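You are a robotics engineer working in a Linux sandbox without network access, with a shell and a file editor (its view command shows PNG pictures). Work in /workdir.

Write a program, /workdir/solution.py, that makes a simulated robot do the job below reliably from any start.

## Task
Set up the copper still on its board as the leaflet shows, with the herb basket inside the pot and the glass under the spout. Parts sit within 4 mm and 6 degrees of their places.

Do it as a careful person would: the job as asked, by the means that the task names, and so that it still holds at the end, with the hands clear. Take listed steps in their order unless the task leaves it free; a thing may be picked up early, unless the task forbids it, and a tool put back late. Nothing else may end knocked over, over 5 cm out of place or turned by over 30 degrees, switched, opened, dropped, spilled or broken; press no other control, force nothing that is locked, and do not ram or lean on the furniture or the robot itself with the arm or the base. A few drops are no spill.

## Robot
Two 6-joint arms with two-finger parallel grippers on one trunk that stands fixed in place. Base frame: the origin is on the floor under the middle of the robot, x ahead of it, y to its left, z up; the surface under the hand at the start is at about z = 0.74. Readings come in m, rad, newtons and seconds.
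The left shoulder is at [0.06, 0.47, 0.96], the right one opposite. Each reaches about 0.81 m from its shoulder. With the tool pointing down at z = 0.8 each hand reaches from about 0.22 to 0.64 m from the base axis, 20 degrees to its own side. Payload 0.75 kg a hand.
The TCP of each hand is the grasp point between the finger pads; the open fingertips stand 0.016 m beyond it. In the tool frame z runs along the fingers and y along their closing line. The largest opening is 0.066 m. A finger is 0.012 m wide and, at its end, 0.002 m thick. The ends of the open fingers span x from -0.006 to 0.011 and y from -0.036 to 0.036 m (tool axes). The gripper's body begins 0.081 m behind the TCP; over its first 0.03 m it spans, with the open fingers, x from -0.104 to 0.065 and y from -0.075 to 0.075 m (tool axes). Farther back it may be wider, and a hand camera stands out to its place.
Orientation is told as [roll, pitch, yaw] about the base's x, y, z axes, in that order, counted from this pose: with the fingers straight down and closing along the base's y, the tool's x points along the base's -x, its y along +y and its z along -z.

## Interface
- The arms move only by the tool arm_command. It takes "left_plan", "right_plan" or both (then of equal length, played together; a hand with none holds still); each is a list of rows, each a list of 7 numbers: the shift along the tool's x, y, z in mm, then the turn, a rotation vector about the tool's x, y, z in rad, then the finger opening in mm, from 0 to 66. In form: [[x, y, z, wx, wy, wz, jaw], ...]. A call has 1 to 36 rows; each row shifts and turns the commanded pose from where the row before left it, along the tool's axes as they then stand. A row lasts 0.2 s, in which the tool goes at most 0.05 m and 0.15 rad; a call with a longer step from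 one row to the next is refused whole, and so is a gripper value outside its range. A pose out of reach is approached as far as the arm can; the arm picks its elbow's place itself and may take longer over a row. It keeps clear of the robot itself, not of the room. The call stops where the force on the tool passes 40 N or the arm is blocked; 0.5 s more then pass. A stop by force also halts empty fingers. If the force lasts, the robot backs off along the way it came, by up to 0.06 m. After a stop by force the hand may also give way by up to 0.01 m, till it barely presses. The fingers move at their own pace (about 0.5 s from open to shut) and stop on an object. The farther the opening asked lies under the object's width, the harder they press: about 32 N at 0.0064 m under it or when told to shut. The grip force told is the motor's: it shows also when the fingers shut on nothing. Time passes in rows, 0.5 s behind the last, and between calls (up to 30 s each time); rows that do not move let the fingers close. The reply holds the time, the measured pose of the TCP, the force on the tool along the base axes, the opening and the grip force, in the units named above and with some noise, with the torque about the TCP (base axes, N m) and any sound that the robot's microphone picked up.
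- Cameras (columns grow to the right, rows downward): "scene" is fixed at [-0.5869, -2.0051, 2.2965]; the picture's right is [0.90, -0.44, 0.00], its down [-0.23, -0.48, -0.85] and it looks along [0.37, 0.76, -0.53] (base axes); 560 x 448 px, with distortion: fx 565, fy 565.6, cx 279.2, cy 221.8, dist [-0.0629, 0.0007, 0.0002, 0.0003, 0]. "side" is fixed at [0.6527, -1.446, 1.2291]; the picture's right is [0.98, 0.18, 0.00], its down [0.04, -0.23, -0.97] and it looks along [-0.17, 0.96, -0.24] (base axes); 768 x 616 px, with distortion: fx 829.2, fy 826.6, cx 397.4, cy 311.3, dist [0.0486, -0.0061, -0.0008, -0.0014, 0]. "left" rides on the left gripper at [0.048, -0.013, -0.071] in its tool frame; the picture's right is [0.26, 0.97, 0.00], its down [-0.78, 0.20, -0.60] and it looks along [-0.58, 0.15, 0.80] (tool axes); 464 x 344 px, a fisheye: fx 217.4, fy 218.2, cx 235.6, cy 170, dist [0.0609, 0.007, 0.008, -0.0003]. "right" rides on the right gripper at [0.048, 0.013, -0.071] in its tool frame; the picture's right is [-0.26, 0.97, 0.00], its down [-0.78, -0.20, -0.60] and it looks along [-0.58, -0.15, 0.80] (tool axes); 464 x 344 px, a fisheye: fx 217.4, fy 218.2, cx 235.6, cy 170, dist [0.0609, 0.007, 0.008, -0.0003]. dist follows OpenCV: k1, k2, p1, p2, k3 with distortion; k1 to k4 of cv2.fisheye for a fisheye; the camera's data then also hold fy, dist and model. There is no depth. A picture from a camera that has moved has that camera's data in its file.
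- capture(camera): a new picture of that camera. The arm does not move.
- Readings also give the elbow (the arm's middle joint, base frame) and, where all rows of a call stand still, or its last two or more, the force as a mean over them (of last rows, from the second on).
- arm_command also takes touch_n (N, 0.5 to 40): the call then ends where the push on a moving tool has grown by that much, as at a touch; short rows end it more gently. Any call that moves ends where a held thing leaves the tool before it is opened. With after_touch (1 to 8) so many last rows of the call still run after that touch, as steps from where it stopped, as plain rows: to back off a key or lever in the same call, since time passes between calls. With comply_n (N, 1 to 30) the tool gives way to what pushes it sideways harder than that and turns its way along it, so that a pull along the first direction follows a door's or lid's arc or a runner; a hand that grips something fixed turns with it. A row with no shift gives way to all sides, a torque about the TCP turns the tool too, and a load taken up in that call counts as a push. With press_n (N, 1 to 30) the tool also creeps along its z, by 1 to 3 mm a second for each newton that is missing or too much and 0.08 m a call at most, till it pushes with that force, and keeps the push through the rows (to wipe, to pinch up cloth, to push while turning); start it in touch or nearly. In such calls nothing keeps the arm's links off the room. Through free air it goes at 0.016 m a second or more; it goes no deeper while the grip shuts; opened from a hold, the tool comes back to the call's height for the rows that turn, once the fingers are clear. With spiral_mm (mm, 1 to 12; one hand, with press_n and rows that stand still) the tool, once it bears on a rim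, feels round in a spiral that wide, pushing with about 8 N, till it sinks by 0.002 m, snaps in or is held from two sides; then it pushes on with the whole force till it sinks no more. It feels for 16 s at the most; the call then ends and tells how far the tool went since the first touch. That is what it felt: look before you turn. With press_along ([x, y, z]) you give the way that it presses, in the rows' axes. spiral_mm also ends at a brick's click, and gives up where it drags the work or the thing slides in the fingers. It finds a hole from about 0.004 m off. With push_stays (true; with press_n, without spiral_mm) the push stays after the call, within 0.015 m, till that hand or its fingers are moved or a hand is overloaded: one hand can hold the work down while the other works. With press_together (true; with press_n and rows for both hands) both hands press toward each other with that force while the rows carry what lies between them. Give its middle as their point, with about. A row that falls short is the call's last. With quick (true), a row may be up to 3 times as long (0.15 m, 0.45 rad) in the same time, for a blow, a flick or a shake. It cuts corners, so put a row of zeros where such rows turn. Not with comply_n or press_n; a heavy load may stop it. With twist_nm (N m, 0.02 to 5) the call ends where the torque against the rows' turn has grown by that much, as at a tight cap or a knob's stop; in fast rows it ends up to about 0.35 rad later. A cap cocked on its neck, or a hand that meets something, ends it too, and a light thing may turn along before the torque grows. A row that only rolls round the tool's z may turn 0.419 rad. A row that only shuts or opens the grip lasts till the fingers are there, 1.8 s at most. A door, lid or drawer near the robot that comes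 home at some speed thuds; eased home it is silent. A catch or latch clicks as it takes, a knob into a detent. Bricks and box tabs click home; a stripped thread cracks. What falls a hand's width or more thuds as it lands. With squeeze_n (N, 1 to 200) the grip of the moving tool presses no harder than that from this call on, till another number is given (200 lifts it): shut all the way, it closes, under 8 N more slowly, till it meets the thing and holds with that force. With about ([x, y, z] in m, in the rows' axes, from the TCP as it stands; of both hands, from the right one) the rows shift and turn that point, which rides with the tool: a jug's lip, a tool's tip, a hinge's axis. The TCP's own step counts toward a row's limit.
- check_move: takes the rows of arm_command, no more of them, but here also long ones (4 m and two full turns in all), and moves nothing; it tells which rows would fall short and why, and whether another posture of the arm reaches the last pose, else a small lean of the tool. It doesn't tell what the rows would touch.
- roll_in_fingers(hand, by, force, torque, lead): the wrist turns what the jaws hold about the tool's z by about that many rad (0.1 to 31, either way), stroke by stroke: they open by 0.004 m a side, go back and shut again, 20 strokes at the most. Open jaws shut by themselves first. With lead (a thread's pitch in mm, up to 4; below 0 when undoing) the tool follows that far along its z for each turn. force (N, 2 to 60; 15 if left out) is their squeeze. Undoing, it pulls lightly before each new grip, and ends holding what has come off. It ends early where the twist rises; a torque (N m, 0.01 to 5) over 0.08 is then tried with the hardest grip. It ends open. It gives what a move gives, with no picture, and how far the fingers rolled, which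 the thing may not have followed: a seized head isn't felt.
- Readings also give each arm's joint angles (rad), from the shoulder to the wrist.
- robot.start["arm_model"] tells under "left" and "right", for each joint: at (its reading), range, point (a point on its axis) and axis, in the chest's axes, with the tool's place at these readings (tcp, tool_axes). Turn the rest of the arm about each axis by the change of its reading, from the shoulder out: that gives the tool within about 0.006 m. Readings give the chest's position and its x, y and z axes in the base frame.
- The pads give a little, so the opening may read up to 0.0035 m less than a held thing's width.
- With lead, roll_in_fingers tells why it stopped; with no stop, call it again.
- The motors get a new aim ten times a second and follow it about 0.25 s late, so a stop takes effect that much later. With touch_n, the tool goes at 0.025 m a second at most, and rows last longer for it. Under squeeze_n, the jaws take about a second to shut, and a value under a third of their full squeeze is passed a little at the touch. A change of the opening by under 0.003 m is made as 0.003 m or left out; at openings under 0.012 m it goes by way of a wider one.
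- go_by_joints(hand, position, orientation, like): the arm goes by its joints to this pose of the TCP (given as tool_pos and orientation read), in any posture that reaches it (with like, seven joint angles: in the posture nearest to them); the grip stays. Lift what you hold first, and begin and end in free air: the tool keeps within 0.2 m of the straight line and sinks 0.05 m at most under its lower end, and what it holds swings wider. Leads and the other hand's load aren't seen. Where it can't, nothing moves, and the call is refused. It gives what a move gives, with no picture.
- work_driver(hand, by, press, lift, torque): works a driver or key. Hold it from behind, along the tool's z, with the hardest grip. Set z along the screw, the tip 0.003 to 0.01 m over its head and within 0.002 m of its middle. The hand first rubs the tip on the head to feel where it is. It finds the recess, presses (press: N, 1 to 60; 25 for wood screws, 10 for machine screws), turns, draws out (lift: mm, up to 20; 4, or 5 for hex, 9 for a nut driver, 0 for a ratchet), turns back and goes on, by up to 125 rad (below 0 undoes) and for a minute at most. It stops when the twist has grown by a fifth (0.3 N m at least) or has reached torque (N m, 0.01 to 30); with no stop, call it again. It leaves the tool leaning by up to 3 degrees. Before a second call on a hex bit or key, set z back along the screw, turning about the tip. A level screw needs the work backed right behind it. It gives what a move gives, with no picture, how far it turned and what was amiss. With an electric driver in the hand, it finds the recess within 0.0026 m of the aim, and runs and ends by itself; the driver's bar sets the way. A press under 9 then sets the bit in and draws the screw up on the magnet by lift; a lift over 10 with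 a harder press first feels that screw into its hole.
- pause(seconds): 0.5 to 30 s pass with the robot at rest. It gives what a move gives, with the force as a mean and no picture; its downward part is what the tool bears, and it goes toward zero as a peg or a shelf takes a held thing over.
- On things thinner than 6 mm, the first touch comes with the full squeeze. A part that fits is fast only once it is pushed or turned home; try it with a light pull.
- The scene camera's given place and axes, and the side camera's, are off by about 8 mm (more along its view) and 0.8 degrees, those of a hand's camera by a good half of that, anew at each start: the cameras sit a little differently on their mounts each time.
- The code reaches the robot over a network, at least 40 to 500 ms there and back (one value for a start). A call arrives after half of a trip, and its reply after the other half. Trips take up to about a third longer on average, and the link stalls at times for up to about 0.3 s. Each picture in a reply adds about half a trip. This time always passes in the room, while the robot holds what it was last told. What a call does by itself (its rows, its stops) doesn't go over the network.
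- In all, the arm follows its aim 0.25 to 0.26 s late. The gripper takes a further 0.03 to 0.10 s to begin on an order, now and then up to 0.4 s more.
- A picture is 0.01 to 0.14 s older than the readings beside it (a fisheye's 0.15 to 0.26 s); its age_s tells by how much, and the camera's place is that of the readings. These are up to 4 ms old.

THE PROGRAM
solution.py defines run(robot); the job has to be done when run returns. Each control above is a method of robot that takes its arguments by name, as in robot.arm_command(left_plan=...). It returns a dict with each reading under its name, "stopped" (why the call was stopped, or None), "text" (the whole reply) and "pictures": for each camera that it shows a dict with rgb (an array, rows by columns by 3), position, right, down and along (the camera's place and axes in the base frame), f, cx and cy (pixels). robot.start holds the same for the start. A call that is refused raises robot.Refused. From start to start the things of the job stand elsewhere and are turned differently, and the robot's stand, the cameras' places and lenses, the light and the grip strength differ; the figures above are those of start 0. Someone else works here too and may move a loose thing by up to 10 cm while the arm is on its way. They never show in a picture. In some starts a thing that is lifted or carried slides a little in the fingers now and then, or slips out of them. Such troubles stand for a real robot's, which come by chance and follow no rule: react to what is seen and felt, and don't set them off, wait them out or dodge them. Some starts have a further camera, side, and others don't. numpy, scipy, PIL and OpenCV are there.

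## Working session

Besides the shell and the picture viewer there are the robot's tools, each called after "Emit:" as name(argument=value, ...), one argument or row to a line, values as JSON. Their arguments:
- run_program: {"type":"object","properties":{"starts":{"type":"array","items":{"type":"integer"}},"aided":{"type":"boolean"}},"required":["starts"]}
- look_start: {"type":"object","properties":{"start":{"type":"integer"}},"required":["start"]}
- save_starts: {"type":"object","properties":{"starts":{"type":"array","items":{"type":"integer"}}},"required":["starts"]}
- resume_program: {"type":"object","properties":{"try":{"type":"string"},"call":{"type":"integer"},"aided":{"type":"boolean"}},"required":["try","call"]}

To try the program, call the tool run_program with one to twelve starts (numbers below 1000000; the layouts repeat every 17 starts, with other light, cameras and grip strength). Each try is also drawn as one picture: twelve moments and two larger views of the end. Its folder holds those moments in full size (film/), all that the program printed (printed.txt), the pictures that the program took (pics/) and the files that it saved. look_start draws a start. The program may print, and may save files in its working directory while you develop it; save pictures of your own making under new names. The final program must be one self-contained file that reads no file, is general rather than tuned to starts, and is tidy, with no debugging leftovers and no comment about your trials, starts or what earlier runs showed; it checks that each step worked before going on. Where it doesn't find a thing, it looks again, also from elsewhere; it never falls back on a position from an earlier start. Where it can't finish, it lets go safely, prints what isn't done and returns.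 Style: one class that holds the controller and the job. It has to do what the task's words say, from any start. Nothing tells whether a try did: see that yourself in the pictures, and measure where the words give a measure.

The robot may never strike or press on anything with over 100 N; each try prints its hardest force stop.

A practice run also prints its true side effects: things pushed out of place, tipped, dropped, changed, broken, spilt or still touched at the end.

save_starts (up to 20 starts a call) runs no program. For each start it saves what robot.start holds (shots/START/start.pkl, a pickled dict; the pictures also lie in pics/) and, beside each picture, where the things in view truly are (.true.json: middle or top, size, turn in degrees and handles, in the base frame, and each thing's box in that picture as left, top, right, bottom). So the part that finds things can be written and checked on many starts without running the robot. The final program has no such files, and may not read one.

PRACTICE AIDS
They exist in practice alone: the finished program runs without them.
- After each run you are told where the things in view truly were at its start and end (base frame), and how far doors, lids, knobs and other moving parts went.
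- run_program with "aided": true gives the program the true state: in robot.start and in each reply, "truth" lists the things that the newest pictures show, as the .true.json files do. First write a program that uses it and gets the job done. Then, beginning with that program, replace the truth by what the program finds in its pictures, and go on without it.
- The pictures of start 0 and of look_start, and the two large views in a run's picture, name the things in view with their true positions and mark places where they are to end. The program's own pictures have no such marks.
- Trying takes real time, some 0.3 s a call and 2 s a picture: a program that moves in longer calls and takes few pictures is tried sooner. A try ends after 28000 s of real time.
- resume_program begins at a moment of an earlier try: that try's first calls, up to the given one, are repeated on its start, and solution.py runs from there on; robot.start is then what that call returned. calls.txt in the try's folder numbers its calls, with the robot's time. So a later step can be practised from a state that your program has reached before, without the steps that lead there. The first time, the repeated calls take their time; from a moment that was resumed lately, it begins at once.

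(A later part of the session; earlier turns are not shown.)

```bash
cd /workdir; cat src/6d_plan*
```

```text
    # ------------------------------------------------------------ planning

    def has_seat(self, name):
        return PARTS[name].support in self.anchor and (name != "pipe" or "cooler" in self.anchor)

    def seat(self, name):
        """Where a part belongs, by the places of the parts that bear it."""
        part = PARTS[name]
        support = self.pose(part.support)
        if name != "pipe":
            return frame(apply(support, part.seat + UP * part.entry) - UP * part.entry) @ spin(heading(support))
        top, inlet = (apply(self.pose(below), UP * SHAPES[below].high[2]) for below in ("head", "cooler"))
        span = inlet - top
        height = top[2] - SHAPES["head"].high[2] + part.seat[2]
        return frame([*(top + 0.3 * span)[:2], height]) @ spin(np.arctan2(span[1], span[0])) @ frame(
            [-0.3 * PIPE_SPAN * MM, 0, 0])

    def is_near_seat(self, name):
        return self.has_seat(name) and np.linalg.norm(self.pose(name)[:3, 3] - self.seat(name)[:3, 3]) < 0.03

    def bearing_costs(self, hand, name, tools):
        """How awkward it is to bear a part at tool frames; far out, the shoulder can hardly lift it."""
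        overload = shoulder_torques(hand, tools, PARTS[name].mass) - self.easy_torque[hand]
        return self.strains(hand, tools) + 4 * np.maximum(overload, 0) ** 2

    def reach_costs(self, hand, name, tools, lift):
        return (self.bearing_costs(hand, name, tools) + 0.4 * self.strains(hand, raised(tools, lift), -0.04)
                + 0.2 * self.strains(hand, backed(tools), -0.04))

    def hold_costs(self, hand, name, holds, pose, lift, scene):
        """Adds to the costs of holds on a part what it takes to reach it at a pose, to lift it, and to back off."""
        frames, openings, costs = holds
        tools = pose @ frames
        costs = costs + self.reach_costs(hand, name, tools, lift)
        for failed in self.shunned[hand]:
            costs += 1.5 * np.exp(-((tools - failed) ** 2 * [3, 3, 3, 300]).sum((1, 2)))
        scene = scene[(np.linalg.norm(scene - pose[:3, 3], axis=1) < 0.36) | (scene[:, 2] > 0.9)]
        for i in np.flatnonzero(np.isfinite(costs)):
            clear = np.inf
            for tool in (tools[i], backed(tools[i], 0.02), backed(tools[i]), raised(tools[i], lift)):
                if clear > GRAZE:
                    clear = min(clear, room(hand, tool, openings[i], scene))
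            costs[i] += 2.5 * max(1 - clear / 0.016, 0) ** 2 + 2 * (clear < 2 * MM) + 8 * (clear <= 0)
            if clear <= GRAZE:
                costs[i] = np.inf
        return costs

    def seat_costs(self, hand, name, holds, scene):
        """For each hold, what it takes to seat a part with it, and how the part is tipped for that."""
        costs = []
        for tip in PARTS[name].tips:
            if not costs or costs[0].min() > 3:
                costs.append(7 * lean(tip) + self.hold_costs(hand, name, holds, self.seat(name) @ tip,
                                                             PARTS[name].entry + HOVER, scene))
        return np.min(costs, 0), np.array(PARTS[name].tips)[np.argmin(costs, 0)]

    def present_holds(self, name):
        """The hold that a hand has on a part, for each turn that leaves the part as it is."""
        frames = np.array([turn @ inverse(self.own_pose(name)) for turn in same_turns(name)])
        return frames, np.full(len(frames), self.width[self.held_by[name]] + LEAST_RELEASE), np.zeros(len(frames))

    def release_opening(self, hand):
        """How wide the fingers may open where they are."""
        scene = self.scene(hand, [self.load_of(hand)])
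        openings = np.minimum(self.width[hand] + np.array([0.014, 0.011, 0.008, LEAST_RELEASE]), OPEN)
        rooms = [min(hand_room(self.tool(hand), wide, scene), 2.5 * MM) for wide in openings]
        return openings[np.argmax(rooms)]

    def is_toppled(self, name):
        return lean(self.pose(name)) > 35 * DEG

    def stopovers(self, name, scene):
        """Poses at which a part can change hands: on the free table if it stands safely, or in the air."""
        turns = [spin(angle) for angle in turns_of(name, 15 * DEG)] if name in PERIOD else [np.eye(4)]
        poses, unsteady = [], name in ("pipe", "thermometer")
        if not unsteady:
            spots = free_spots(name, scene)
            poses = [frame(spot) @ turn for spot in spots[::len(spots) * len(turns) // 1200 + 1] for turn in turns]
        if self.is_toppled(name):
            turns += [spin(way) @ frame(axes=rotation([0, tilt * DEG, 0]))
                      for way in AZIMUTHS[::6] for tilt in (45, 90)]
        if unsteady or self.is_toppled(name):
            tree = cKDTree(scene)
            middles = product((0.33, 0.42, 0.51, 0.58), (-0.22, -0.11, 0, 0.11, 0.22), (0.88, 0.95, 1.03))
            aloft = [frame(middle) @ turn @ frame(-middle_of(name)) for middle in middles for turn in turns]
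            poses += [pose for pose in aloft if tree.query(apply(pose, SHAPES[name].cloud[::9]))[0].min() > 0.06]
        return poses

    def handover_cost(self, name, pose, giver, holds, giving, taking):
        """The best pair of holds that keeps two hands apart: its cost and the giver's hold."""
        part, taker = PARTS[name], OTHER[giver]
        best = np.inf, 0
        for i in np.argsort(giving)[:40]:
            if giving[i] + taking.min() >= best[0]:
                break
            arm = arm_cloud(giver, pose @ holds[0][i], holds[1][i], 1)
            for j in np.argsort(taking)[:80]:
                if giving[i] + taking[j] >= best[0]:
                    break
                clear = min(hand_room(backed(pose @ part.frames[j], back), part.opening[j], arm) for back in (0, 0.03))
                if clear > 4 * MM:
                    best = min(best, (giving[i] + taking[j] + 1.5 * max(1 - clear / 0.014, 0) ** 2, i))
        return best

    def best_way(self, name, holds):
        """Chooses a hand and one of its holds, and the stopover that the part needs on its way, if any."""
        scene, seat = self.clouds([name]), self.seat(name)
        best = SimpleNamespace(cost=np.inf)
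        for hand in holds:
            costs, tips = self.seat_costs(hand, name, holds[hand], scene)
            hold = costs.argmin()
            if costs[hold] < best.cost:
                best = SimpleNamespace(cost=costs[hold], hand=hand, hold=hold, tip=tips[hold], stopover=None)
        if best.cost < STOPOVER_COST + 0.3:
            return best
        part, onward = graspable(name), {}
        for hand in HANDS:
            placing = self.seat_costs(hand, name, (part.frames, part.width + LEAST_RELEASE, part.cost), scene)[0]
            if self.is_toppled(name):  # once it is in a common grasp, it may stop over again
                placing = np.minimum(placing, np.where(part.cost < RESCUE, part.cost + 2 * STOPOVER_COST, np.inf))
            onward[hand] = part.frames, part.opening, best_of_kind(name, placing)

        def least(hand, frames, _, costs, pose):
            usable = np.isfinite(costs)
            return (costs[usable] + self.bearing_costs(hand, name, pose @ frames[usable])).min(initial=np.inf)

        ranked = []
        for pose in self.stopovers(name, scene):
            aloft = pose[2, 3] > TABLE + 0.02
            second = {hand: least(hand, *onward[hand], pose) for hand in HANDS}
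            for giver in holds:
                taker = OTHER[giver] if aloft else min(HANDS, key=second.get)
                near = 0.1 * np.linalg.norm(pose[:3, 3] - seat[:3, 3]) + 0.2 * lean(pose)
                cost = least(giver, *holds[giver], pose) + second[taker] + near + fall_cost(name, pose)
                ranked.append((cost, len(ranked), pose, giver, taker))
        for rank, (cost, _, pose, giver, taker) in enumerate(sorted(ranked)[:40]):
            if cost + STOPOVER_COST >= best.cost or rank >= 8 and np.isfinite(best.cost):
                break
            giving = self.hold_costs(giver, name, holds[giver], pose, HOVER, scene)
            taking = self.hold_costs(taker, name, onward[taker], pose, HOVER, scene)
            cost, hold = giving.min() + taking.min(), giving.argmin()
            if pose[2, 3] > TABLE + 0.02:
                cost, hold = self.handover_cost(name, pose, giver, holds[giver], giving, taking)
            cost += STOPOVER_COST + fall_cost(name, pose)
            if cost < best.cost:
                best = SimpleNamespace(cost=cost, hand=giver, hold=hold, tip=np.eye(4), stopover=pose)
        if not np.isfinite(best.cost):
            raise Failure(f"no hand can bring the {name} to its place")
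        return best

    def best_grasp(self, name):
        """The hand and the grasp with which to take a part, from the table or from the other hand."""
        part, pose, giver = graspable(name), self.pose(name), self.held_by.get(name)
        scene = self.clouds([name])
        if giver:
            scene = np.r_[scene, arm_cloud(giver, self.tool(giver), self.width[giver] + LEAST_RELEASE, 1)]
        holds, lift = (part.frames, part.opening, part.cost), 0 if giver else self.lift_for(name)
        taking = {hand: self.hold_costs(hand, name, holds, pose, lift, scene) for hand in HANDS if hand != giver}
        way = self.best_way(name, {hand: (part.frames, part.width + LEAST_RELEASE, best_of_kind(name, costs))
                                   for hand, costs in taking.items()})
        return way.hand, name, np.where(part.kind == part.kind[way.hold], taking[way.hand], np.inf).argmin()

    def way_back(self):
        """The shift toward its former place that brings the seats of a board that was moved within reach again."""
        seats = apply(self.pose("board"), np.c_[[POT_AT, COOLER_AT, GLASS_AT], np.zeros(3)] * MM)
        way = (self.last_seen.get("board", self.pose("board")) - self.pose("board"))[:3, 3] * [1, 1, 0]
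        for shift in np.linspace(0 * way, way, 21):
            distances = [np.linalg.norm((seats + shift - SHOULDER[hand])[:, :2], axis=1) for hand in HANDS]
            if np.min(distances, 0).max() < SEAT_REACH:
                break
        return shift

    def board_grasp(self, shift):
        """A free hand, a grasp and an opening with which the board can be slid, or None."""
        pose, scene, others = self.pose("board"), self.clouds(), self.clouds(["board", *self.done])[1:]
        if distance_to(SHAPES["board"], apply(inverse(frame(shift) @ pose), others)).min(initial=1) < 3 * MM:
            return None
        best = np.inf, None
        for hand, (grasp, opening, cost) in product(self.free_hands(pose[:3, 3]), BOARD_GRASPS):
            tools = np.array([pose @ grasp, backed(pose @ grasp), backed(frame(shift) @ pose @ grasp)])
            cost += self.strains(hand, tools).sum()
            if (cost < best[0] and min(room(hand, tool, opening, scene) for tool in tools[:2]) > 1.5 * MM
                    and room(hand, tools[2], opening, others) > 5 * MM):
                best = cost, (hand, grasp, opening)
        return best[1]

    def lift_for(self, name):
        """How far a part has to rise to come free of what it stands in."""
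        return HOVER + (PARTS[name].entry if self.is_near_seat(name) or name == "pipe" else 0)

    def watch(self, hand, target, subjects, earlier=(), keep_clear=(), distances=(0.17, 0.21, 0.26, 0.32), dip=0.5):
        """Brings a camera to where it sees parts round a target well, across the earlier lines of sight, and looks."""
        self.jaw[hand] = OPEN
        tools, ways, distance = viewpoints(self.mount(hand), target, np.array(distances))
        travel = np.linalg.norm((self.postures(hand, tools) - self.joints[hand]) * [1, 1, 1, 0.3, 0.3, 0.3], axis=1)
        costs = self.strains(hand, tools, 0.05) + 6 * distance + 1.5 * (np.arcsin(-ways[:, 2]) - dip) ** 2
        costs += 0.15 * travel
        for way in earlier:
            costs += 2 * (unit(ways[:, :2]) @ unit(way[:2])) ** 2 + 2 * np.exp(10 * (ways @ way - 1))
        if not subjects:  # a search needs the whole picture round the target
            costs -= 8 * (ways * (tools @ self.mount(hand))[:, :3, 2]).sum(1)
        other = OTHER[hand]
        scene = np.concatenate([self.scene(hand)] + [arm_cloud(other, tool, OPEN) for tool in keep_clear])
        marks = {}
        for name in subjects:
            cloud = apply(self.pose(name), SHAPES[name].cloud)
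            marks[name] = cloud[np.argsort(np.linalg.norm(cloud - target, axis=1))[:240:10]]
        if subjects[:1] == ["cooler"]:
            marks["spout"] = apply(self.pose("cooler"), SPOUT_BACK)
            costs += (ways @ self.pose("cooler")[:3, 0]) ** 2
        screens = [(name, SHAPES[name], inverse(self.pose(name))) for name in self.anchor] + [
            (None, model, inverse(pose)) for model, pose in hand_pieces(self.tool(other), self.width[other])]

        def hidden(name, tool):
            eye = (tool @ self.mount(hand))[:3, 3]
            fingers = [(None, model, inverse(pose)) for model, pose in hand_pieces(tool, OPEN)[1:]]
            return np.any([blocked(model, apply(back, eye), apply(back, marks[name]))
                           for screen, model, back in screens + fingers
                           if screen not in subjects or name == "spout"], 0).mean()

        choices, waiting = [], list(np.argsort(costs)[:np.isfinite(costs).sum()][:500])
        for margin in [0.02] * 4 + [0.012] * 6:
            while waiting and len(choices) < 40 and costs[waiting[0]] < min(choices, default=[np.inf])[0]:
                i = waiting.pop(0)
                if room(hand, tools[i], OPEN, scene) > 0.024:
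                    choices.append((costs[i] + 4 * max((hidden(name, tools[i]) for name in marks), default=0), i))
            if not choices:
                break
            choices.sort()
            i = choices.pop(0)[1]
            stages = self.route(hand, tools[i], margin)
            with suppress(Failure):
                if stages:
                    self.drive(hand, stages, 1.0 if margin > 0.015 else 0.75)
                    view = self.look(hand)
                    view.way = ways[i]
                    return view
        raise Failure(f"the {hand} camera finds no place to look from")
```

```bash
cd /workdir; sed -n 1,300p src/6e_job*
```

```text
    # ------------------------------------------------------------ looking for things

    def free_hands(self, point):
        """The empty hands, the nearest to a point first."""
        return sorted((hand for hand in HANDS if not self.load_of(hand)),
                      key=lambda hand: np.linalg.norm(SHOULDER[hand] - point))

    def tour(self, repeat=0):
        """Takes pictures all over the table with the empty hands; each repeat does so from other places."""
        views, hands = [], self.free_hands(SHOULDER["left"])
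        self.jaw.update(dict.fromkeys(hands, OPEN))
        for hand in HANDS:
            self.park(hand)
        for hand in hands:
            for x, y, z, azimuth, tilt in SURVEY:
                place = (np.array([x, y, z]) + repeat * SURVEY_SHIFT) * [1, SIDE[hand], 1]
                tool = frame(place, aimed(azimuth * SIDE[hand] * DEG, tilt * DEG))
                with suppress(Failure):
                    if room(hand, tool, OPEN, self.scene(hand)) > 0.025:
                        self.travel(hand, tool)
                        views.append(self.look(hand) if self.anchor else self.picture(hand))
            self.park(hand)
        return views

    def survey(self):
        for repeat in range(3):
            views = self.tour(repeat)
            middle = [view for hand in HANDS for view in [view for view in views if view.hand == hand][:3]]
            with suppress(Failure):
                return self.make_sense(views, middle)
        raise Impasse("the board is nowhere to be seen")

    def lose(self, name):
        """Drops a part from the known ones; its last pose tells where to look for it."""
        if name in self.anchor:
            if name in self.unproven:
                self.mirages[name].append(self.pose(name)[:3, 3])
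            if name not in self.unproven or name not in self.last_seen:
                self.last_seen[name] = self.pose(name)
            del self.anchor[name]
            self.held_by.pop(name, None)
            self.done.discard(name)

    def look_round(self, name):
        """Looks for a part round its last place, from more and more sides, and stays above where it may be."""
        model, views = SHAPES[name], []
        centre = np.r_[apply(self.last_seen[name], middle_of(name))[:2], TABLE]
        radius = np.linalg.norm((model.high - model.low)[:2]) / 2
        area = np.mgrid[-0.3:0.3:0.012, -0.3:0.3:0.012, 0:1].reshape(3, -1).T
        self.unsafe = centre + UP * model.high[2] + area[np.linalg.norm(area, axis=1) < 0.11 + radius]
        hands = self.free_hands(centre)
        for round_of_looks in ((hands[0],) * 3, (hands[0], hands[-1], hands[-1])):
            for hand in round_of_looks:
                with suppress(Failure):
                    self.park(OTHER[hand])
                    views.append(self.watch(hand, centre, [], [view.way for view in views], dip=0.9,
                                            distances=0.8 * radius + np.array([0.22, 0.27, 0.33, 0.39])))
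            self.search([name], views, centre, fallen=True)
            if name in self.anchor:
                break
        self.unsafe = area[:0]
        return views

    def find_again(self, name):
        """Looks for a part round the spot where it was last seen, and then everywhere."""
        self.searches[name] += 1
        views = self.look_round(name) if name in self.last_seen else []
        if name not in self.anchor or len(self.mirages[name]) % 3 == 2:
            self.anchor.pop(name, None)
            views += self.tour(self.searches[name] - 1)
            self.replay(views, list(self.anchor))
            self.search([name], views, fallen=True)
        if name in self.anchor:
            self.replay(views, [name])
            self.searches[name] = 0

    def take_stock(self):
        """Sees to it that all things on the table are where they are thought to be."""
        suspects = self.suspects()
        for hand in HANDS if suspects else ():
            with suppress(Failure):
                self.withdraw(hand)
        for name in suspects:
            self.suspicion[name] = 0
            if name in self.done and "board" not in suspects:
                self.inspect(name, self.free_hands(self.pose(name)[:3, 3])[:1])
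            else:
                self.lose(name)
        for name in COLOUR_OF:
            while name not in self.anchor and self.searches[name] < (1 if name in ("holder", "rest") else 2):
                self.find_again(name)

    def check_scene(self):
        for name in self.suspects():
            raise Failure(f"the {name} seems to have moved")

    def make_out_spout(self):
        """Looks at the cooler from all sides until it is clear where its spout points."""
        views = []
        while self.clarity["cooler"] < 15:
            supports = [view.fits["cooler"].support for view in views if "cooler" in view.fits]
            if len(views) == 6 or len(views) >= 2 and max(supports, default=0) < 0.4:
                raise Lost("cooler")
            middle = apply(self.pose("cooler"), UP * 0.03)
            ways = [view.way for view in views]
            views.append(self.watch(self.free_hands(middle)[0], middle, ["cooler"], ways, dip=0.7))
            pose, self.clarity["cooler"] = self.best_turn("cooler", self.pose("cooler"), views)
            self.believe("cooler", pose, self.resting_doubt("cooler", pose, 2, 4))

    def sees(self, hand, name):
        fit = self.look(hand).fits.get(name)
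        return bool(fit and fit.good)

    def confirm(self, hand, name):
        """Makes sure that a part is where it is thought to be, or near it. One in the fingers is still there."""
        for shift, turn in [(0, 0), (4, 4)] + [(8, 15), (4, 25)] * (name in self.held_by):
            if shift and self.doubt.diagonal()[self.slot[name][3:]].max() < MOST_DOUBT ** 2:
                self.loosen(name, self.play_of(name, shift, turn))
            if self.sees(hand, name):
                return
        if name not in self.held_by or self.is_empty(self.held_by[name], name):
            raise Lost(name)

    def inspect(self, name, hands):
        """Makes sure of a part's pose from where the hands are, or else from other places."""
        if any([self.sees(hand, name) for hand in hands]):
            return
        ways, top = [], apply(self.pose(name), UP * SHAPES[name].high[2] * 0.7)
        self.loosen(name, spread(3, 3))
        for hand in (*hands, *hands):
            with suppress(Failure):
                view = self.watch(hand, top, [name], ways)
                ways.append(view.way)
                if name in view.fits and view.fits[name].good:
                    return
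        raise Lost(name)

    def play_of(self, name, shift, turn):
        """The covariance of a part that may have shifted and turned by so many mm and degrees."""
        if name not in self.held_by:
            return self.resting_doubt(name, self.pose(name), shift, turn)
        about_pads = carried(frame(-PAD) @ self.own_pose(name))
        return about_pads @ spread([shift, 0.3 * shift, shift], [0.4 * turn, turn, 0.4 * turn]) @ about_pads.T

    # ------------------------------------------------------------ handling

    def approach(self, hand, name, grasp):
        """Brings the open fingers round a part, looking again at each step."""
        afar = raised(backed(self.pose(name) @ grasp, 0.09), 0.03)
        if np.isfinite(self.strains(hand, afar)) and room(hand, afar, self.jaw[hand], self.scene(hand)) > 0.02:
            self.travel(hand, afar)
            self.confirm(hand, name)
        self.travel(hand, backed(self.pose(name) @ grasp))
        self.confirm(hand, name)
        self.check_scene()
        outside = self.tool(hand)
        try:
            for back, tolerance in ((0.024, 2 * MM), (0, 1.2 * MM)):
                self.settle(hand, backed(self.pose(name) @ grasp, back), tolerance)
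                self.confirm(hand, name)
            if np.linalg.norm(gap(self.tool(hand), self.pose(name) @ grasp)[:3]) > 1.5 * MM:
                self.settle(hand, self.pose(name) @ grasp, MM)
        except Failure:
            self.glide(hand, outside)
            raise

    def pick(self, hand, name, index):
        """Takes a part from the table, from its seat or from the other hand."""
        part, giver, lift = PARTS[name], self.held_by.get(name), self.lift_for(name)
        if not giver:
            self.park(OTHER[hand])
        self.jaw[hand], self.attempt = part.opening[index], (hand, self.pose(name) @ part.frames[index])
        self.approach(hand, name, part.frames[index])
        in_hand = inverse(self.tool(hand)) @ self.pose(name)
        self.set_jaw(hand, 0)
        if not -7 * MM < self.width[hand] - part.width[index] < 3 * MM:
            self.set_jaw(hand, part.opening[index])
            self.glide(hand, backed(self.tool(hand)))
            raise Failure(f"the fingers did not close on the {name}")
        self.believe(name, in_hand, spread(0.5, 0.5), hand)
        if giver:
            self.set_jaw(giver, self.release_opening(giver))
            self.glide(giver, backed(self.tool(giver)))
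        else:
            self.glide(hand, raised(self.tool(hand), lift), learn=False)
        self.loosen(name, self.play_of(name, 1.5, 5))
        self.confirm(hand, name)

    def is_empty(self, hand, name):
        return self.width[hand] < max(0.3 * PARTS[name].width.min(), 2 * MM)

    def check_hold(self, hand, name):
        """Finds out how a part sits in the fingers after a move."""
        if self.is_empty(hand, name):
            raise Lost(name)
        self.loosen(name, self.play_of(name, 0.5, 1.5))
        self.confirm(hand, name)

    def lined_up(self, name, target):
        """The pose of a held part that has its leads where they are at the target; it may keep a small lean."""
        pose, leads = self.pose(name), PARTS[name].leads
        if name == "thermometer" or lean(inverse(target) @ pose) > 2 * DEG:
            return target
        now, wanted = apply(pose, leads), apply(target, leads)
        a, b = ((points - points.mean(0))[:, :2] @ [1, 1j] for points in (now, wanted))
        return frame(wanted.mean(0)) @ spin(np.angle((b * a.conj()).sum())) @ frame(-now.mean(0)) @ pose

    def offset(self, name, target):
        """How far a part's leads are beside their places at the target, and how far above them."""
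        misses = apply(self.pose(name), PARTS[name].leads) - apply(target, PARTS[name].leads)
        return np.linalg.norm(misses[:, :2], axis=1).max(), misses[:, 2].max()

    def bring(self, hand, name, pose, tolerance):
        """Brings a held part to a pose; its height matters less than its place."""
        tool = pose @ inverse(self.own_pose(name))
        if not np.isfinite(self.strains(hand, tool, -0.03)):
            raise Failure(f"the {hand} arm does not reach far enough with the {name}")
        for _ in range(4):
            self.glide(hand, tool)
            beside, over = self.offset(name, pose)
            if beside < tolerance and abs(over) < 2.5 * tolerance * self.unsteadiness(hand):
                break
        self.loosen(name, self.play_of(name, 0.1, 0.3))

    def stack_drift(self, name):
        """By how much a part is aimed off within its seat's play, so that the offsets in the stack do not add up."""
        if name not in ("pot", "head", "pipe"):
            return np.zeros(3)
        board = self.pose("board")
        offset = apply(inverse(board) @ self.seat(name), PARTS[name].leads[0])[:2] - np.multiply(POT_AT, MM)
        return board[:3, :2] @ unit(offset) * min(np.linalg.norm(offset) / 2, 0.8 * MM)

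    def insert(self, hand, name, turn):
        """Lowers a held part into its seat while the other hand's camera watches."""
        part = PARTS[name]
        subjects = [name, part.support] + ["cooler"] * (name == "pipe")
        distances = (0.13,) * (name in ("basket", "thermometer")) + (0.17, 0.21, 0.26, 0.32)

        def above(height):
            return raised(self.seat(name) @ turn, height)

        self.travel(hand, above(part.entry + HOVER) @ inverse(self.own_pose(name)))
        self.check_hold(hand, name)
        mouth = apply(above(part.entry + 0.004), part.leads).mean(0)
        last = above(0) @ inverse(self.own_pose(name))
        # The second look guides the part in. It is then along the fingers' closing line, or along the spout.
        ways = {"thermometer": [last[:3, 1]], "cooler": [above(0)[:3, 1]]}.get(name, [])
        drift = np.zeros(3)
        for attempt in range(4):
            self.check_scene()
            ways.append(self.watch(OTHER[hand], mouth, subjects, ways[-1:], [last, backed(last)], distances).way)
            self.check_scene()
            if lean(inverse(above(0)) @ self.pose(name)) > 12 * DEG:
                raise Failure(f"the {name} has turned in the fingers")
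            hover = 4 * MM * self.unsteadiness(hand) if attempt else 9 * MM
            self.bring(hand, name, above(part.entry + hover), MM)
            self.look(hand)
            if attempt and self.line_up(hand, name, subjects, above):
                if self.lower(hand, name, above, drift):
                    return self.let_go(hand, name, self.seat(name)[2, 3])
                miss = (apply(self.pose(name), part.leads) - apply(above(0), part.leads)).mean(0)
                drift[:2] += 0.5 * miss[:2] * min(1, 4 * MM / np.linalg.norm(miss[:2]))
                self.glide(hand, raised(self.tool(hand), 0.007 - self.offset(name, above(part.entry))[1]), 0.3, False)
                self.loosen(name, self.play_of(name, 1, 6))
                self.check_hold(hand, name)
        raise Failure(f"the {name} does not go into its seat")

    def line_up(self, hand, name, subjects, above):
        """Brings a part right over its seat; tells whether the watching camera bears that out."""
        entry, hover = PARTS[name].entry, 3 * MM * self.unsteadiness(hand)
        for tolerance in np.array([0.8, 0.8, 0.9, 1.1, 1.3, 1.5]) * MM:
            fits = self.look(OTHER[hand]).fits
            unsure = [subject for subject in subjects if subject in fits and fits[subject].support < UNSURE]
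            beside, over = self.offset(name, above(entry))
            for subject in unsure:
                self.loosen(subject, self.play_of(subject, 2, 5))
            if not unsure:
                if beside < tolerance and over < 1.8 * hover:
                    break
                self.bring(hand, name, self.lined_up(name, above(entry + hover)), tolerance - 0.1 * MM)
            self.look(hand)
        return not unsure

    def lower(self, hand, name, above, drift):
        """Lowers a part step by step, aiming off against a drift; tells whether it went down to its seat."""
        part = PARTS[name]
        heights = part.entry - np.array([6, 12, 25]) * MM
        for height in [*heights[heights > 3 * MM], part.release]:
            aside = drift + self.stack_drift(name) * (height == part.release)
            goal = frame(-aside) @ self.lined_up(name, above(height))
            self.glide(hand, goal @ inverse(self.own_pose(name)), 0.2, learn=False)
            target = above(max(height, 0))
            held_up = self.offset(name, target)[1] > 2.5 * MM
            self.loosen(name, self.play_of(name, 1, 5 if held_up else 1))
            looks = [self.look(camera).fits for camera in (hand, OTHER[hand])]
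            pushed = max((fits[part.support].support for fits in looks if part.support in fits), default=1) < UNSURE
            beside, over = self.offset(name, target)
            askew = lean(inverse(target) @ self.pose(name))
            lag = 3.5 if height == part.release else 7.5 if height < 6 * MM else 4.5  # deep in its seat it may rub
```

```bash
cd /workdir; sed -n 300,560p src/6e_job*
```

```text
            lag = 3.5 if height == part.release else 7.5 if height < 6 * MM else 4.5  # deep in its seat it may rub
            if pushed or beside > 2.8 * MM or over > lag * MM or askew > 5 * DEG:
                return False
        return True

    def let_go(self, hand, name, height):
        """Opens the fingers and backs off; a part that is about upright comes to stand at that height."""
        pose = self.pose(name)
        unrest = spread(1.5, 4 if name == "thermometer" or lean(pose) > 5 * DEG else [1, 1, 2])
        if lean(pose) < 0.3:
            pose = frame([*pose[:2, 3], height]) @ spin(heading(pose))
        self.set_jaw(hand, self.release_opening(hand))
        self.believe(name, pose, unrest)
        self.look(hand)
        self.glide(hand, backed(self.tool(hand)))
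        self.loosen(name, unrest / 2)

    def plumb(self, name):
        """Measures the seated thermometer's lean, close up and level; a picture shows it only across its view."""
        dial, ways, seen = apply(self.pose(name), DIAL), [], []
        self.loosen(name, ABOUT_DIAL @ spread([1, 1, 0], 4) @ ABOUT_DIAL.T)
        for hand in self.free_hands(dial) * 2:
            with suppress(Failure):
                view = self.watch(hand, dial, [name, "pipe"], ways, distances=(0.12, 0.145, 0.18), dip=-0.3)
                ways.append(view.way)
                if name in view.fits and view.fits[name].good:
                    seen.append(unit(view.way[:2]))
            if len(seen) > 1 and np.linalg.svd(seen)[1][1] > 0.6:
                return

    def set_down(self, hand, name, pose):
        """Stands a held part on the table."""
        self.travel(hand, raised(pose, HOVER) @ inverse(self.own_pose(name)))
        self.check_hold(hand, name)
        self.bring(hand, name, raised(pose, 0.005), MM)
        self.look(hand)
        self.glide(hand, self.lined_up(name, pose) @ inverse(self.own_pose(name)), 0.2, learn=False)
        self.let_go(hand, name, pose[2, 3])
        self.inspect(name, [hand])

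    def put_away(self, hand, name):
        """Puts a held part on a free spot of the table, lying if it cannot stand."""
        scene, grip = self.clouds(), inverse(self.own_pose(name))
        lying = {"pipe": [[np.pi / 2, 0, 0], [-np.pi / 2, 0, 0]], "thermometer": [[63 * DEG, 0, 0]]}
        rests = [laid(name, turn) @ same for turn in lying.get(name, [np.zeros(3)]) for same in same_turns(name)[::8]]
        poses = np.array([frame([*spot[:2], 0]) @ spin(angle) @ rest for spot in free_spots(name, scene)[::3]
                          for angle in np.arange(0, 6.28, 0.5) for rest in rests]).reshape(-1, 4, 4)
        costs = self.reach_costs(hand, name, poses @ grip, HOVER)
        for i in np.argsort(costs)[:min(np.isfinite(costs).sum(), 3000):10]:
            if room(hand, poses[i] @ grip, self.release_opening(hand), scene) > 2 * MM:
                return self.set_down(hand, name, poses[i])
        raise Failure(f"there is no room for the {name}")

    def lay_off(self, hand, name):
        """Lowers a held part straight onto whatever is under it, and lets go."""
        tool, scene, load = self.tool(hand), self.scene(hand), (SHAPES[name], self.own_pose(name))
        while room(hand, tool, self.width[hand], scene, load) > MM:
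            tool = raised(tool, -MM)
        with suppress(Failure):
            self.glide(hand, tool, 0.3, learn=False)
        self.let_go(hand, name, (tool @ load[1])[2, 3])

    def give_way(self, hand, name):
        """After a stop under a heavy load: asks less of the shoulder from now on, and stands a low part down."""
        torque = shoulder_torques(hand, self.tool(hand), PARTS[name].mass)
        if torque > EASY_TORQUE:
            self.easy_torque[hand] = min(self.easy_torque[hand], torque - 1)
            if self.pose(name)[2, 3] < TABLE + 0.016:
                self.lay_off(hand, name)

    def withdraw(self, hand):
        """Takes a hand up and out of the way; an empty one opens first."""
        if not self.load_of(hand):
            self.set_jaw(hand, max(self.jaw[hand], self.release_opening(hand)))
        above = [tool for tool in self.escapes(hand, self.tool(hand)) if tool[2, 3] < 1.05]
        if above and self.tool(hand)[2, 3] < 0.92:
            with suppress(Failure):
                self.travel(hand, max(above, key=lambda tool: tool[2, 3]))
        self.park(hand)

    def deliver(self, name):
        """Takes a held part to its seat, or as far as a stopover."""
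        hand = self.held_by[name]
        self.park(OTHER[hand])
        holds = self.present_holds(name)
        way = self.best_way(name, {hand: holds})
        turn = way.tip @ same_turns(name)[way.hold]
        self.attempt = hand, (self.seat(name) if way.stopover is None else way.stopover) @ way.tip @ holds[0][way.hold]
        if way.stopover is None:
            self.insert(hand, name, turn)
            self.inspect(name, [hand, OTHER[hand]])
            if name == "thermometer":
                self.plumb(name)
        elif way.stopover[2, 3] < TABLE + 0.02:
            self.set_down(hand, name, way.stopover @ turn)
        else:
            self.travel(hand, way.stopover @ holds[0][way.hold])
            self.check_hold(hand, name)
            self.pick(*self.best_grasp(name))

    def pull_board(self, shift, hand, grasp, opening):
        """Slides the board along the table, with what is seated on it."""
        self.pulls += 1
        self.park(OTHER[hand])
        self.jaw[hand] = opening
        self.approach(hand, "board", grasp)
        self.set_jaw(hand, 0)
        start = self.tool(hand)
        with suppress(Failure):
            self.glide(hand, frame(shift) @ start, 0.2, learn=False)
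        moved = frame((self.tool(hand) - start)[:3, 3] * [1, 1, 0])
        for name in ("board", *self.done):
            self.believe(name, moved @ self.pose(name), self.resting_doubt(name, self.pose(name), 5, 5))
        self.set_jaw(hand, opening)
        self.glide(hand, backed(self.tool(hand)))
        for name in ("board", *self.done):
            self.inspect(name, [hand])

    def is_home(self, name):
        """Whether a part sits in its seat; one that did so is allowed for the unrest of its estimate."""
        if name in self.held_by or name not in self.anchor or not self.has_seat(name):
            return False
        seat, pose = self.seat(name), self.pose(name)
        turn = wrapped(heading(pose) - heading(seat), PERIOD[name]) if name in PERIOD else 0
        askew = max(abs(turn), lean(pose))
        if name == "thermometer":  # its lean is measured more closely, and shows also in how far the dial hangs over
            askew = max(askew, np.linalg.norm(apply(pose - seat, DIAL)[:2]) / (32 * MM)) - DEG
        shift, angle = (5.5 * MM, 6 * DEG) if name in self.done else (3.5 * MM, 3.5 * DEG)
        return np.linalg.norm(pose[:3, 3] - seat[:3, 3]) < shift and askew < angle

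    def next_part(self):
        """The first part of the leaflet that is not in its place; one in the fingers goes first."""
        self.done = {name for name in PARTS if self.is_home(name)}
        return next((name for name in [*self.held_by, *PARTS] if name not in self.done), None)

    def topmost(self, name):
        """The part that has to come off first if this one is to be moved."""
        for cover in COVERS.get(name, ()):
            height = self.pose(cover)[2, 3] - TABLE if cover in self.anchor else 0
            if height > 0.12 or height > 0.015 and self.is_near_seat(cover):
                return self.topmost(cover)
        return name

    def measure(self, name):
        """Takes a part's pose anew, from two sides."""
        middle, ways = apply(self.pose(name), middle_of(name)), []
        self.loosen(name, spread(2, 2))
        for hand in self.free_hands(middle):
            with suppress(Failure):
                ways.append(self.watch(hand, middle, [name], ways).way)

    def find_grasp(self, name):
        """Plans how to take a part; if there is no way, looks closer, and then searches for the part anew."""
        with suppress(Failure):
            return self.best_grasp(name)
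        self.measure(name)
        try:
            return self.best_grasp(name)
        except Failure:
            self.unproven.add(name)
            self.lose(name)
            raise

    def advance(self, name):
        """Does the next thing that brings a part nearer to its seat."""
        self.take_stock()
        if name not in self.anchor or not self.has_seat(name):
            raise Impasse(f"the {name} or its seat is not to be seen within reach")
        shift = self.way_back()
        if np.linalg.norm(shift) > 8 * MM and self.pulls < 3 and "pot" not in self.done:
            grasp = self.board_grasp(shift)
            if grasp:
                return self.pull_board(shift, *grasp)
        if name not in self.held_by and self.topmost(name) != name:
            self.measure(name)
        if name != self.next_part():
            return
        if name in self.held_by:
            in_turn = self.done >= set(list(PARTS)[:list(PARTS).index(name)])
            return self.deliver(name) if in_turn else self.put_away(self.held_by[name], name)
        name = self.topmost(name)
        if name == "cooler":
            self.make_out_spout()
        self.pick(*self.find_grasp(name))

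    def review(self):
        """Looks at the finished still from both sides."""
        for name in PARTS:
            self.loosen(name, spread(0.7, 0.7))
        for hand in HANDS:
            self.park(OTHER[hand])
            middle = apply(self.pose("board"), UP * 0.15)
            ways = []
            for _ in range(2):
                ways.append(self.watch(hand, middle, ["pipe", "glass"], ways, distances=(0.28, 0.34, 0.4), dip=0.4).way)
        self.take_stock()

    def recover(self, failure):
        """After a failed step: draws empty hands back, and notes what has gone missing."""
        if self.attempt:
            self.shunned[self.attempt[0]].append(self.attempt[1])
        lost = [failure.name] if isinstance(failure, Lost) and failure.name not in self.held_by else []
        for name, hand in list(self.held_by.items()):
            self.set_jaw(hand, 0)
            if self.is_empty(hand, name):
                self.lose(name)
            elif isinstance(failure, Stopped) and failure.hand == hand:
                with suppress(Failure):
                    self.give_way(hand, name)
        for hand in HANDS:
            if not self.load_of(hand):
                with suppress(Failure):
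                    self.withdraw(hand)
        for name in lost:
            self.lose(name)

    def assemble(self):
        """Works through the leaflet until a last look finds all parts in their places."""
        steps, reviewed = Counter(), False
        while True:
            name, self.attempt = self.next_part(), None
            steps[name] += 1
            if name is None and (reviewed or steps[name] > 4):
                return
            if steps[name] > MOST_STEPS + 3 * (name in self.held_by):
                raise Impasse(f"the {name} cannot be brought to its place")
            try:
                self.advance(name) if name else self.review()
                reviewed = name is None
            except Failure as failure:
                print(f"Trouble with the {name or 'last look'}: {failure}")
                self.recover(failure)

    def finish(self):
        """Puts down what is still held, takes the hands away and tells what is not done."""
        for name, hand in list(self.held_by.items()):
            for way in (self.put_away, self.put_away, self.lay_off):
                with suppress(Failure, self.robot.Refused):
                    if name in self.held_by:
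                        way(hand, name)
        for hand in HANDS:
            with suppress(Failure, self.robot.Refused):
                self.withdraw(hand)
        undone = [name for name in PARTS if not self.is_home(name)]
        print("Not in place: " + ", ".join(undone) if undone else "The still is set up.")

    def build(self):
        try:
            self.take_control()
            self.survey()
            self.assemble()
        except (Impasse, Failure, self.robot.Refused) as reason:
            print(f"Giving up: {reason}")
        self.finish()


def run(robot):
    StillBuilder(robot).build()
```

```bash
cd /workdir; cat dev/f1.py; cat dev/f2.py; cat dev/tail_log.py; cat dev/q2.py; cat dev/mc1.py | head -80; cat dev/cfg.py; cat dev/build.py
```

```text
from lib import *
R=[]
for f in sorted(glob.glob('/workdir/runs/0[234]*/st/drives.pkl')):
    if '039' in f: continue
    for d in pickle.load(open(f,'rb')):
        ok='q1' in d
        R.append((min(d['q0'][2],d['want'][2])-CROOK,d['want'][2]-CROOK,np.linalg.norm(d['F']) if ok else np.nan,ok,PARTS[d['load']].mass if d['load'] else 0,f.split('/')[3],d['n'],d['load'],d['q0'][2]-CROOK))
A=np.array([r[:5] for r in R],float)
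for lo,hi in zip([0,.35,.4,.45,.5,.55,.6,.7,.8,1,1.3],[.35,.4,.45,.5,.55,.6,.7,.8,1,1.3,3]):
    m=(A[:,0]>=lo)&(A[:,0]<hi); k=(A[:,1]>=lo)&(A[:,1]<hi)&(A[:,3]>0)
    print(lo,hi,'n',m.sum(),'stopped',(A[m,3]==0).sum(),'F at rest 50/90/max',np.percentile(A[k,2],[50,90,100]).round(0) if k.any() else '')
for r in R:
    if not r[3] and r[0]<.9: print(r[5],r[6],r[7],round(r[8],2),round(r[1],2))
from mc1 import *
for s in (5,9):
    B,_=setup(s,'trivet',[0,0,0]); n='trivet'; part=graspable(n); scene=B.clouds([n]); S=B.seat(n)
    print('layout',s,'self-free tilts',sorted({tl(f) for f in part.frames[np.isfinite(part.cost)]}))
    for h in HANDS:
        c,_=B.seat_costs(h,n,(part.frames,part.width+LEAST_RELEASE,part.cost),scene); q=B.postures(h,S@part.frames); bend=q[:,2]-CROOK
        o=[i for i in np.argsort(c) if np.isfinite(c[i])]
        print(h,len(o))
        for i in o[:5]+sorted(o,key=lambda i:-bend[i])[:5]:
            T=S@part.frames[i]; print(f'   cost {c[i]:.2f} tilt {tl(T)} bend {bend[i]:.2f} up {B.postures(h,raised(T,.026))[2]-CROOK:.2f} wrist {q[i,4]:.2f} room {room(h,T,part.width[i]+LEAST_RELEASE,scene)*1e3:.1f} pad',(apply(T,PAD)-S[:3,3]).round(3), f'torque {shoulder_torques(h,T,.12):.1f}')
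    h,_,i=B.best_grasp(n); print('choice',h,tl(part.frames[i]))
import pickle,time,os,traceback,resource,faulthandler
from sys import exit
np.set_printoptions(precision=1,suppress=True,linewidth=200)
exec(open('/workdir/dev/truth.py').read())
CFG=dict(resume=None,until=None)
exec(open('/workdir/dev/cfg.py').read())
LOG=open('log.txt','w',buffering=1); T0=time.time(); os.makedirs('v',exist_ok=True); os.makedirs('st',exist_ok=True)
faulthandler.enable(LOG)
class Tap:
    def __init__(s,r): s.r=r; s.start=r.start; s.n=0; s.Refused=r.Refused; s.truth={}; s.fresh={}; s.t=0; s.take(r.start)
    def take(s,r):
        s.t=r.get('t',s.t)
        if r.get('pictures') and 'truth' in r:
            P=true_poses(r['truth']); s.fresh={NAMES[t['name']]:(t,P[NAMES[t['name']]]) for t in r['truth'] if t['name'] in NAMES}; s.moved(); s.truth.update(s.fresh)
    def moved(s):
        B=getattr(StillBuilder,'me',None)
        for n,(t,P) in s.fresh.items():
            if n in s.truth and B and (n!=getattr(B,'active',None) or not getattr(B,'touched',0)):
                t0,P0=s.truth[n]; d=np.array(t['centre'])-t0['centre']
                if np.linalg.norm(d)>.0015 or abs(t['tilt']-t0['tilt'])>2: say('   MOVED',n,V(d),'yaw',t['yaw']-t0['yaw'],'tilt',t['tilt'])
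    def __getattr__(s,k):
        def f(**a):
            r=getattr(s.r,k)(**a); s.n+=1; s.take(r)
            extra=[l for l in r['text'].split('\n') if not l.startswith(('left_','right_','t:','chest','head pan','taken','stops so far')) and 'joints allow' not in l and l.strip()]
            if r.get('stopped') or extra: say('   !!',r.get('stopped'),extra)
            return r
        return f
def say(*a): print(f'{TAP.n} t{TAP.t:.0f}',*a,file=LOG)
def V(x,k=1e3): return '('+' '.join(f'{v*k:.1f}' for v in np.ravel(x))+')'
def wrap(name,before=None,after=None):
    f=getattr(StillBuilder,name)
    def g(B,*a,**k):
        if before: before(B,*a,**k)
        try: r=f(B,*a,**k)
        except Failure as e: say('  FAIL in',name,repr(e)); raise
        if after: after(B,r,*a,**k)
        return r
    setattr(StillBuilder,name,g)
def tilt_of(T): return np.degrees(np.arccos(-T[2,2]))
def after_look(B,v,hand,names=None):
    n=getattr(B,'active',None); s=f' look {hand[0]} '+' '.join(f"{m[:4]}{'' if f.good else '?'}{f.support*100:.0f}"+(f'/{f.surprise:.0f}' if f.surprise>4.5 else '') for m,f in v.fits.items())
    if n in B.anchor:
        P=B.pose(n)
        if n in B.held_by: s+=f' | grip {V(apply(inverse(B.own_pose(n)),PAD))} w{B.width[B.held_by[n]]*1e3:.1f}'
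        if all(m in B.anchor for m in [PARTS[n].support]+['cooler']*(n=='pipe')):
            S=B.seat(n)
            if np.linalg.norm((P-S)[:3,3])<.07: s+=f' | seat {V((P-S)[:3,3])}'+(f' yaw {np.degrees(wrapped(heading(P)-heading(S),PERIOD[n])):.1f}' if n in PERIOD else '')
        s+=f' lean {np.degrees(lean(P)):.1f}'
        if n in TAP.fresh: t,Q=TAP.fresh[n]; s+=f" | true z{Q[2,3]*1e3:.0f} tilt {t['tilt']} d{V((P-Q)[:3,3])}"
    say(s)
    L=dict(v.lens); L['rgb']=cv2.imencode('.png',L['rgb'])[1]
    pickle.dump(dict(lens=L,hand=hand,camera=v.camera,mount=B.mount(hand),poses={m:B.pose(m) for m in B.anchor},tools={h:B.tool(h) for h in HANDS},width=dict(B.width),joints=v.joints,truth=TAP.fresh,fits={m:(f.support,f.count,f.good,f.pose) for m,f in v.fits.items()},active=n),open(f'v/{TAP.n}.pkl','wb'))
def save(B,tag): pickle.dump(({k:v for k,v in B.__dict__.items() if k not in('robot',)},TAP.n,TAP.truth),open(f'st/{tag}.pkl','wb'))
def before_advance(B,name='review'):
    if getattr(B,'active',None)!=name: B.active=name if name in PARTS else None; B.touched=0; save(B,name); say('=====',name,f'wall {time.time()-T0:.0f}')
    save(B,f'c{TAP.n}')
    if time.time()-T0>CFG.get('wall',2400) or CFG['until']==name: raise SystemExit
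def after_drive(B,r,hand,stages,*a,**k):
    e=gap(stages[-1][-1],B.tool(hand)); F=B.reading[hand+'_force']
    if np.linalg.norm(e[:3])>.005 or np.linalg.norm(F)>25 or CFG.get('moves'): say(f'   drive {hand[0]} {len(stages)} err {V(B.tool(hand)[:3,:3]@e[:3])} {np.degrees(np.linalg.norm(e[3:])):.1f}deg F{V(F,1)}')
DR=[]
def before_drive(B,hand,stages,pace=1,learn=True): DR.append(dict(n=TAP.n,hand=hand,q0=B.joints[hand].copy(),want=B.reading_for(hand,stages[-1][-1]),lag=B.lag[hand].copy(),load=B.load_of(hand),own=B.load_of(hand) and B.own_pose(B.load_of(hand)),pace=pace,learn=learn))
def after_drive2(B,r,hand,*a,**k): DR[-1].update(q1=B.joints[hand].copy(),cmd=B.command[hand],F=B.reading[hand+'_force'])
wrap('drive',before_drive,after_drive2)
wrap('look',after=after_look); wrap('advance',before_advance); wrap('review',before_advance); wrap('drive',after=after_drive)
wrap('pick',lambda B,h,n,i:say('PICK',h,n,f'tilt {tilt_of(B.pose(n)@PARTS[n].frames[i]):.0f} at',V(apply(PARTS[n].frames[i],PAD)),'from',V(B.pose(n)[:3,3],100),'q',V(B.postures(h,B.pose(n)@PARTS[n].frames[i]),1)))
wrap('set_jaw',lambda B,*a,**k:setattr(B,'touched',1),after=lambda B,r,h,o,**k:say(f'  jaw {h[0]} {o*1e3:.0f} -> {B.width[h]*1e3:.1f} F',B.reading[h+'_grip_force']))
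wrap('watch',after=lambda B,v,h,t,*a,**k:say(f'  watch az {np.degrees(np.arctan2(v.way[1],v.way[0])):.0f} dip {np.degrees(np.arcsin(-v.way[2])):.0f} d {np.linalg.norm(v.camera[:3,3]-t):.2f}'))
for m in ('insert','lower','set_down','find_again','let_go','survey','recover','inspect','lose','tour','put_away','measure','pull_board'): wrap(m,lambda B,*a,m=m,**k:say(m.upper(),*[x for x in a if isinstance(x,str)]))
def after_plumb(B,r,n):
    P,S=B.pose(n),B.seat(n); say('PLUMB',f"lean {np.degrees(lean(P)):.1f} off {np.linalg.norm(apply(P-S,DIAL)[:2])*1e3:.1f} true {TAP.truth[n][0]['tilt']} home {B.is_home(n)}")
wrap('plumb',lambda B,n:say('PRE',f"lean {np.degrees(lean(B.pose(n))):.1f} off {np.linalg.norm(apply(B.pose(n)-B.seat(n),DIAL)[:2])*1e3:.1f}"),after_plumb)
DROPS={}
_send=StillBuilder.send
def send_and_drop(B,hand,aims,**o):
    n=B.load_of(hand)
    if n in DROPS and len(aims)>4:
        if DROPS[n]<=len(aims)-3:
            k=max(DROPS.pop(n),3); why=_send(B,hand,aims[:k])
            if why: return why
            say('   !! None [ TESTDROP z%.0f'%((B.pose(n)[2,3]-TABLE)*1e3),n); B.jaw[hand]=OPEN; _send(B,hand,aims[k:k+3]); B.jaw[hand]=0; _send(B,hand,[B.command[hand]]*4); B.take_control()
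            return 'test drop'
        DROPS[n]-=len(aims)-3
    return _send(B,hand,aims,**o)
StillBuilder.send=send_and_drop
def run(robot):
    global TAP
    if CFG.get('drops'):
        R=np.random.default_rng(int(abs(robot.start['left_tool_pos'][0]*1e4+robot.start['right_tool_pos'][1]*1e8)))
        DROPS.update({str(n):int(R.integers(5,18)) for n in R.choice(CFG.get('among',list(PARTS)),CFG['drops'],replace=False)}); print(DROPS)
    TAP=Tap(robot); B=StillBuilder.me=StillBuilder.__new__(StillBuilder)
    if CFG['resume']:
        D,TAP.n,TAP.truth=pickle.load(open(CFG['resume'],'rb')); B.__dict__.update(dict(suspicion=dict.fromkeys(SHAPES,0.),searches=dict.fromkeys(SHAPES,0),unsafe=np.zeros((0,3)),done=set(),shunned={h:[] for h in HANDS},unproven=set(),mirages={n:[] for n in SHAPES},easy_torque=dict.fromkeys(HANDS,EASY_TORQUE),dead_ends=Counter(),pulls=0)); B.__dict__.update(D); B.robot=TAP; B.active=None
        StillBuilder.take_control=lambda *a:None; first=StillBuilder.survey
        def skip(B): StillBuilder.survey=first
        StillBuilder.survey=skip
    else: B.__init__(TAP)
    try: B.build()
    except SystemExit: pass
    except BaseException: traceback.print_exc(file=LOG); print(traceback.format_exc()[-300:])
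    save(B,'end'); pickle.dump(DR,open('st/drives.pkl','wb')); say("END",f"wall {time.time()-T0:.0f} mem {resource.getrusage(0).ru_maxrss//1024}"); print('home:',sum(B.is_home(n) for n in PARTS),f'wall {time.time()-T0:.0f}')
_assemble=StillBuilder.assemble
def assemble_more(B):
    _assemble(B); say('ALLDONE'); keep=PARTS['thermometer'].release
    for k in range(CFG.get('extra',0)):
        PARTS['thermometer'].release=CFG['heights'][k%len(CFG['heights'])]*MM; B.active='thermometer'; B.touched=1
        try:
            B.pick(*B.best_grasp('thermometer')); B.deliver('thermometer'); say('EXTRA',PARTS['thermometer'].release*1e3,'tilt',TAP.truth['thermometer'][0]['tilt'])
        except Failure as f: B.recover(f); _assemble(B)
    PARTS['thermometer'].release=keep
    if CFG.get('extra'): _assemble(B)
StillBuilder.assemble=assemble_more
if CFG.get('pull'):
    _survey=StillBuilder.survey
    def survey_pull(B):
        global SEAT_REACH
        _survey(B); B.last_seen['board']=frame([-.042,0,0])@B.pose('board'); SEAT_REACH=0.66
    StillBuilder.survey=survey_pull
from lib import *
from v import load
def state(run,tag):
    B=StillBuilder.__new__(StillBuilder); D,n,T=pickle.load(open(f'/workdir/runs/{run}/st/{tag}.pkl','rb')); B.__dict__.update(D); B.__dict__.setdefault('dead_ends',Counter()); return B
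def tl(T): return round(np.degrees(np.arccos(-T[2,2])))
if __name__=='__main__':
  for run,tag,call,n in (('024_start52','c174',169,'trivet'),('024_start49','c365',359,'head')):
    B=state(run,tag); P=load(run,call).d['poses'][n]; B.believe(n,P,spread(1,1)); print(n,P[:3,3],'axis',P[:3,2])
    part=graspable(n); scene=B.clouds([n])
    for h in HANDS:
        r=part.cost+B.reach_costs(h,n,P@part.frames,HOVER); c=B.hold_costs(h,n,(part.frames,part.opening,part.cost),P,HOVER,scene)
        print(h,len(c),'self-free',np.isfinite(part.cost).sum(),'reach',np.isfinite(r).sum(),'room',np.isfinite(c).sum())
        for i in np.argsort(c)[:min(6,np.isfinite(c).sum())]: print('   ',c[i].round(1),'part tilt',tl(part.frames[i]),'world',tl(P@part.frames[i]),apply(P@part.frames[i],PAD))
        for i in np.argsort(r)[:min(4,np.isfinite(r).sum())]: print('  r',r[i].round(1),'part tilt',tl(part.frames[i]),'world',tl(P@part.frames[i]),apply(P@part.frames[i],PAD),round(room(h,P@part.frames[i],part.opening[i],scene)*1e3,1))
    try: print(B.best_grasp(n))
    except Failure as e: print(e)
from q2 import *
import sys
def setup(s,name,shift):
    B=state('038_start217','burner'); L=layout(s); B.forget(); B.anchor={}; B.held_by={}; B.shunned={h:[] for h in HANDS}
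    for h in HANDS: B.joints[h]=joints_for(h,PARK[h])
    for n in SHAPES:
        if n in L: B.believe(n,L[n],spread(1,1))
    moved=[name]+{'holder':['thermometer'],'rest':['pipe']}.get(name,[])
    order=list(PARTS); act={'holder':'thermometer','rest':'pipe','board':'burner'}.get(name,name)
    for n in order[:order.index(act)]: B.believe(n,B.seat(n),spread(1,1))
    for n in moved: B.believe(n,frame(shift)@B.pose(n),spread(1,1))
    c=apply(B.pose(name),SHAPES[name].cloud)
    if cKDTree(B.clouds(moved)[:,:2]).query(c[:,:2])[0].min()<0.008 or c[:,0].min()<TABLE_EDGE+.01: return None,None
    if name!='board' and (np.abs(apply(inverse(B.pose('board')),c)[:,:2])<[.15,.09]).all(1).any(): return None,None
    return B,act
if __name__=='__main__':
    R=np.random.default_rng(int(sys.argv[1])); t0=time.time()
    while time.time()-t0<500:
        s=R.integers(17); name=R.choice(['burner','trivet','pot','basket','head','glass','cooler','holder','rest']); a=R.uniform(0,6.28); d=R.uniform(.05,.1)
        B,act=setup(s,name,[d*np.cos(a),d*np.sin(a),0])
        if B is None: continue
        P=B.pose(act)[:3,3]; dist=min(np.linalg.norm((P-SHOULDER[h])[:2]) for h in HANDS)
        if dist<.66 and R.random()<.7: print('skip',flush=True); continue
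        try: r=B.best_grasp(act); r='ok'
        except Failure as e: r='FAIL'
        print(r,s,name,P[:2].round(3),round(dist,3),flush=True)
CFG.update(wall=700,moves=1,until='pot')
import glob,sys
src=''.join(open(f).read() for f in sorted(glob.glob('/workdir/src/*.py')))
tail=''.join(open('/workdir/dev/'+f).read()+'\n' for f in sys.argv[1:])
open('/workdir/solution.py','w').write(src+('\n\n'+tail if tail else ''))
```

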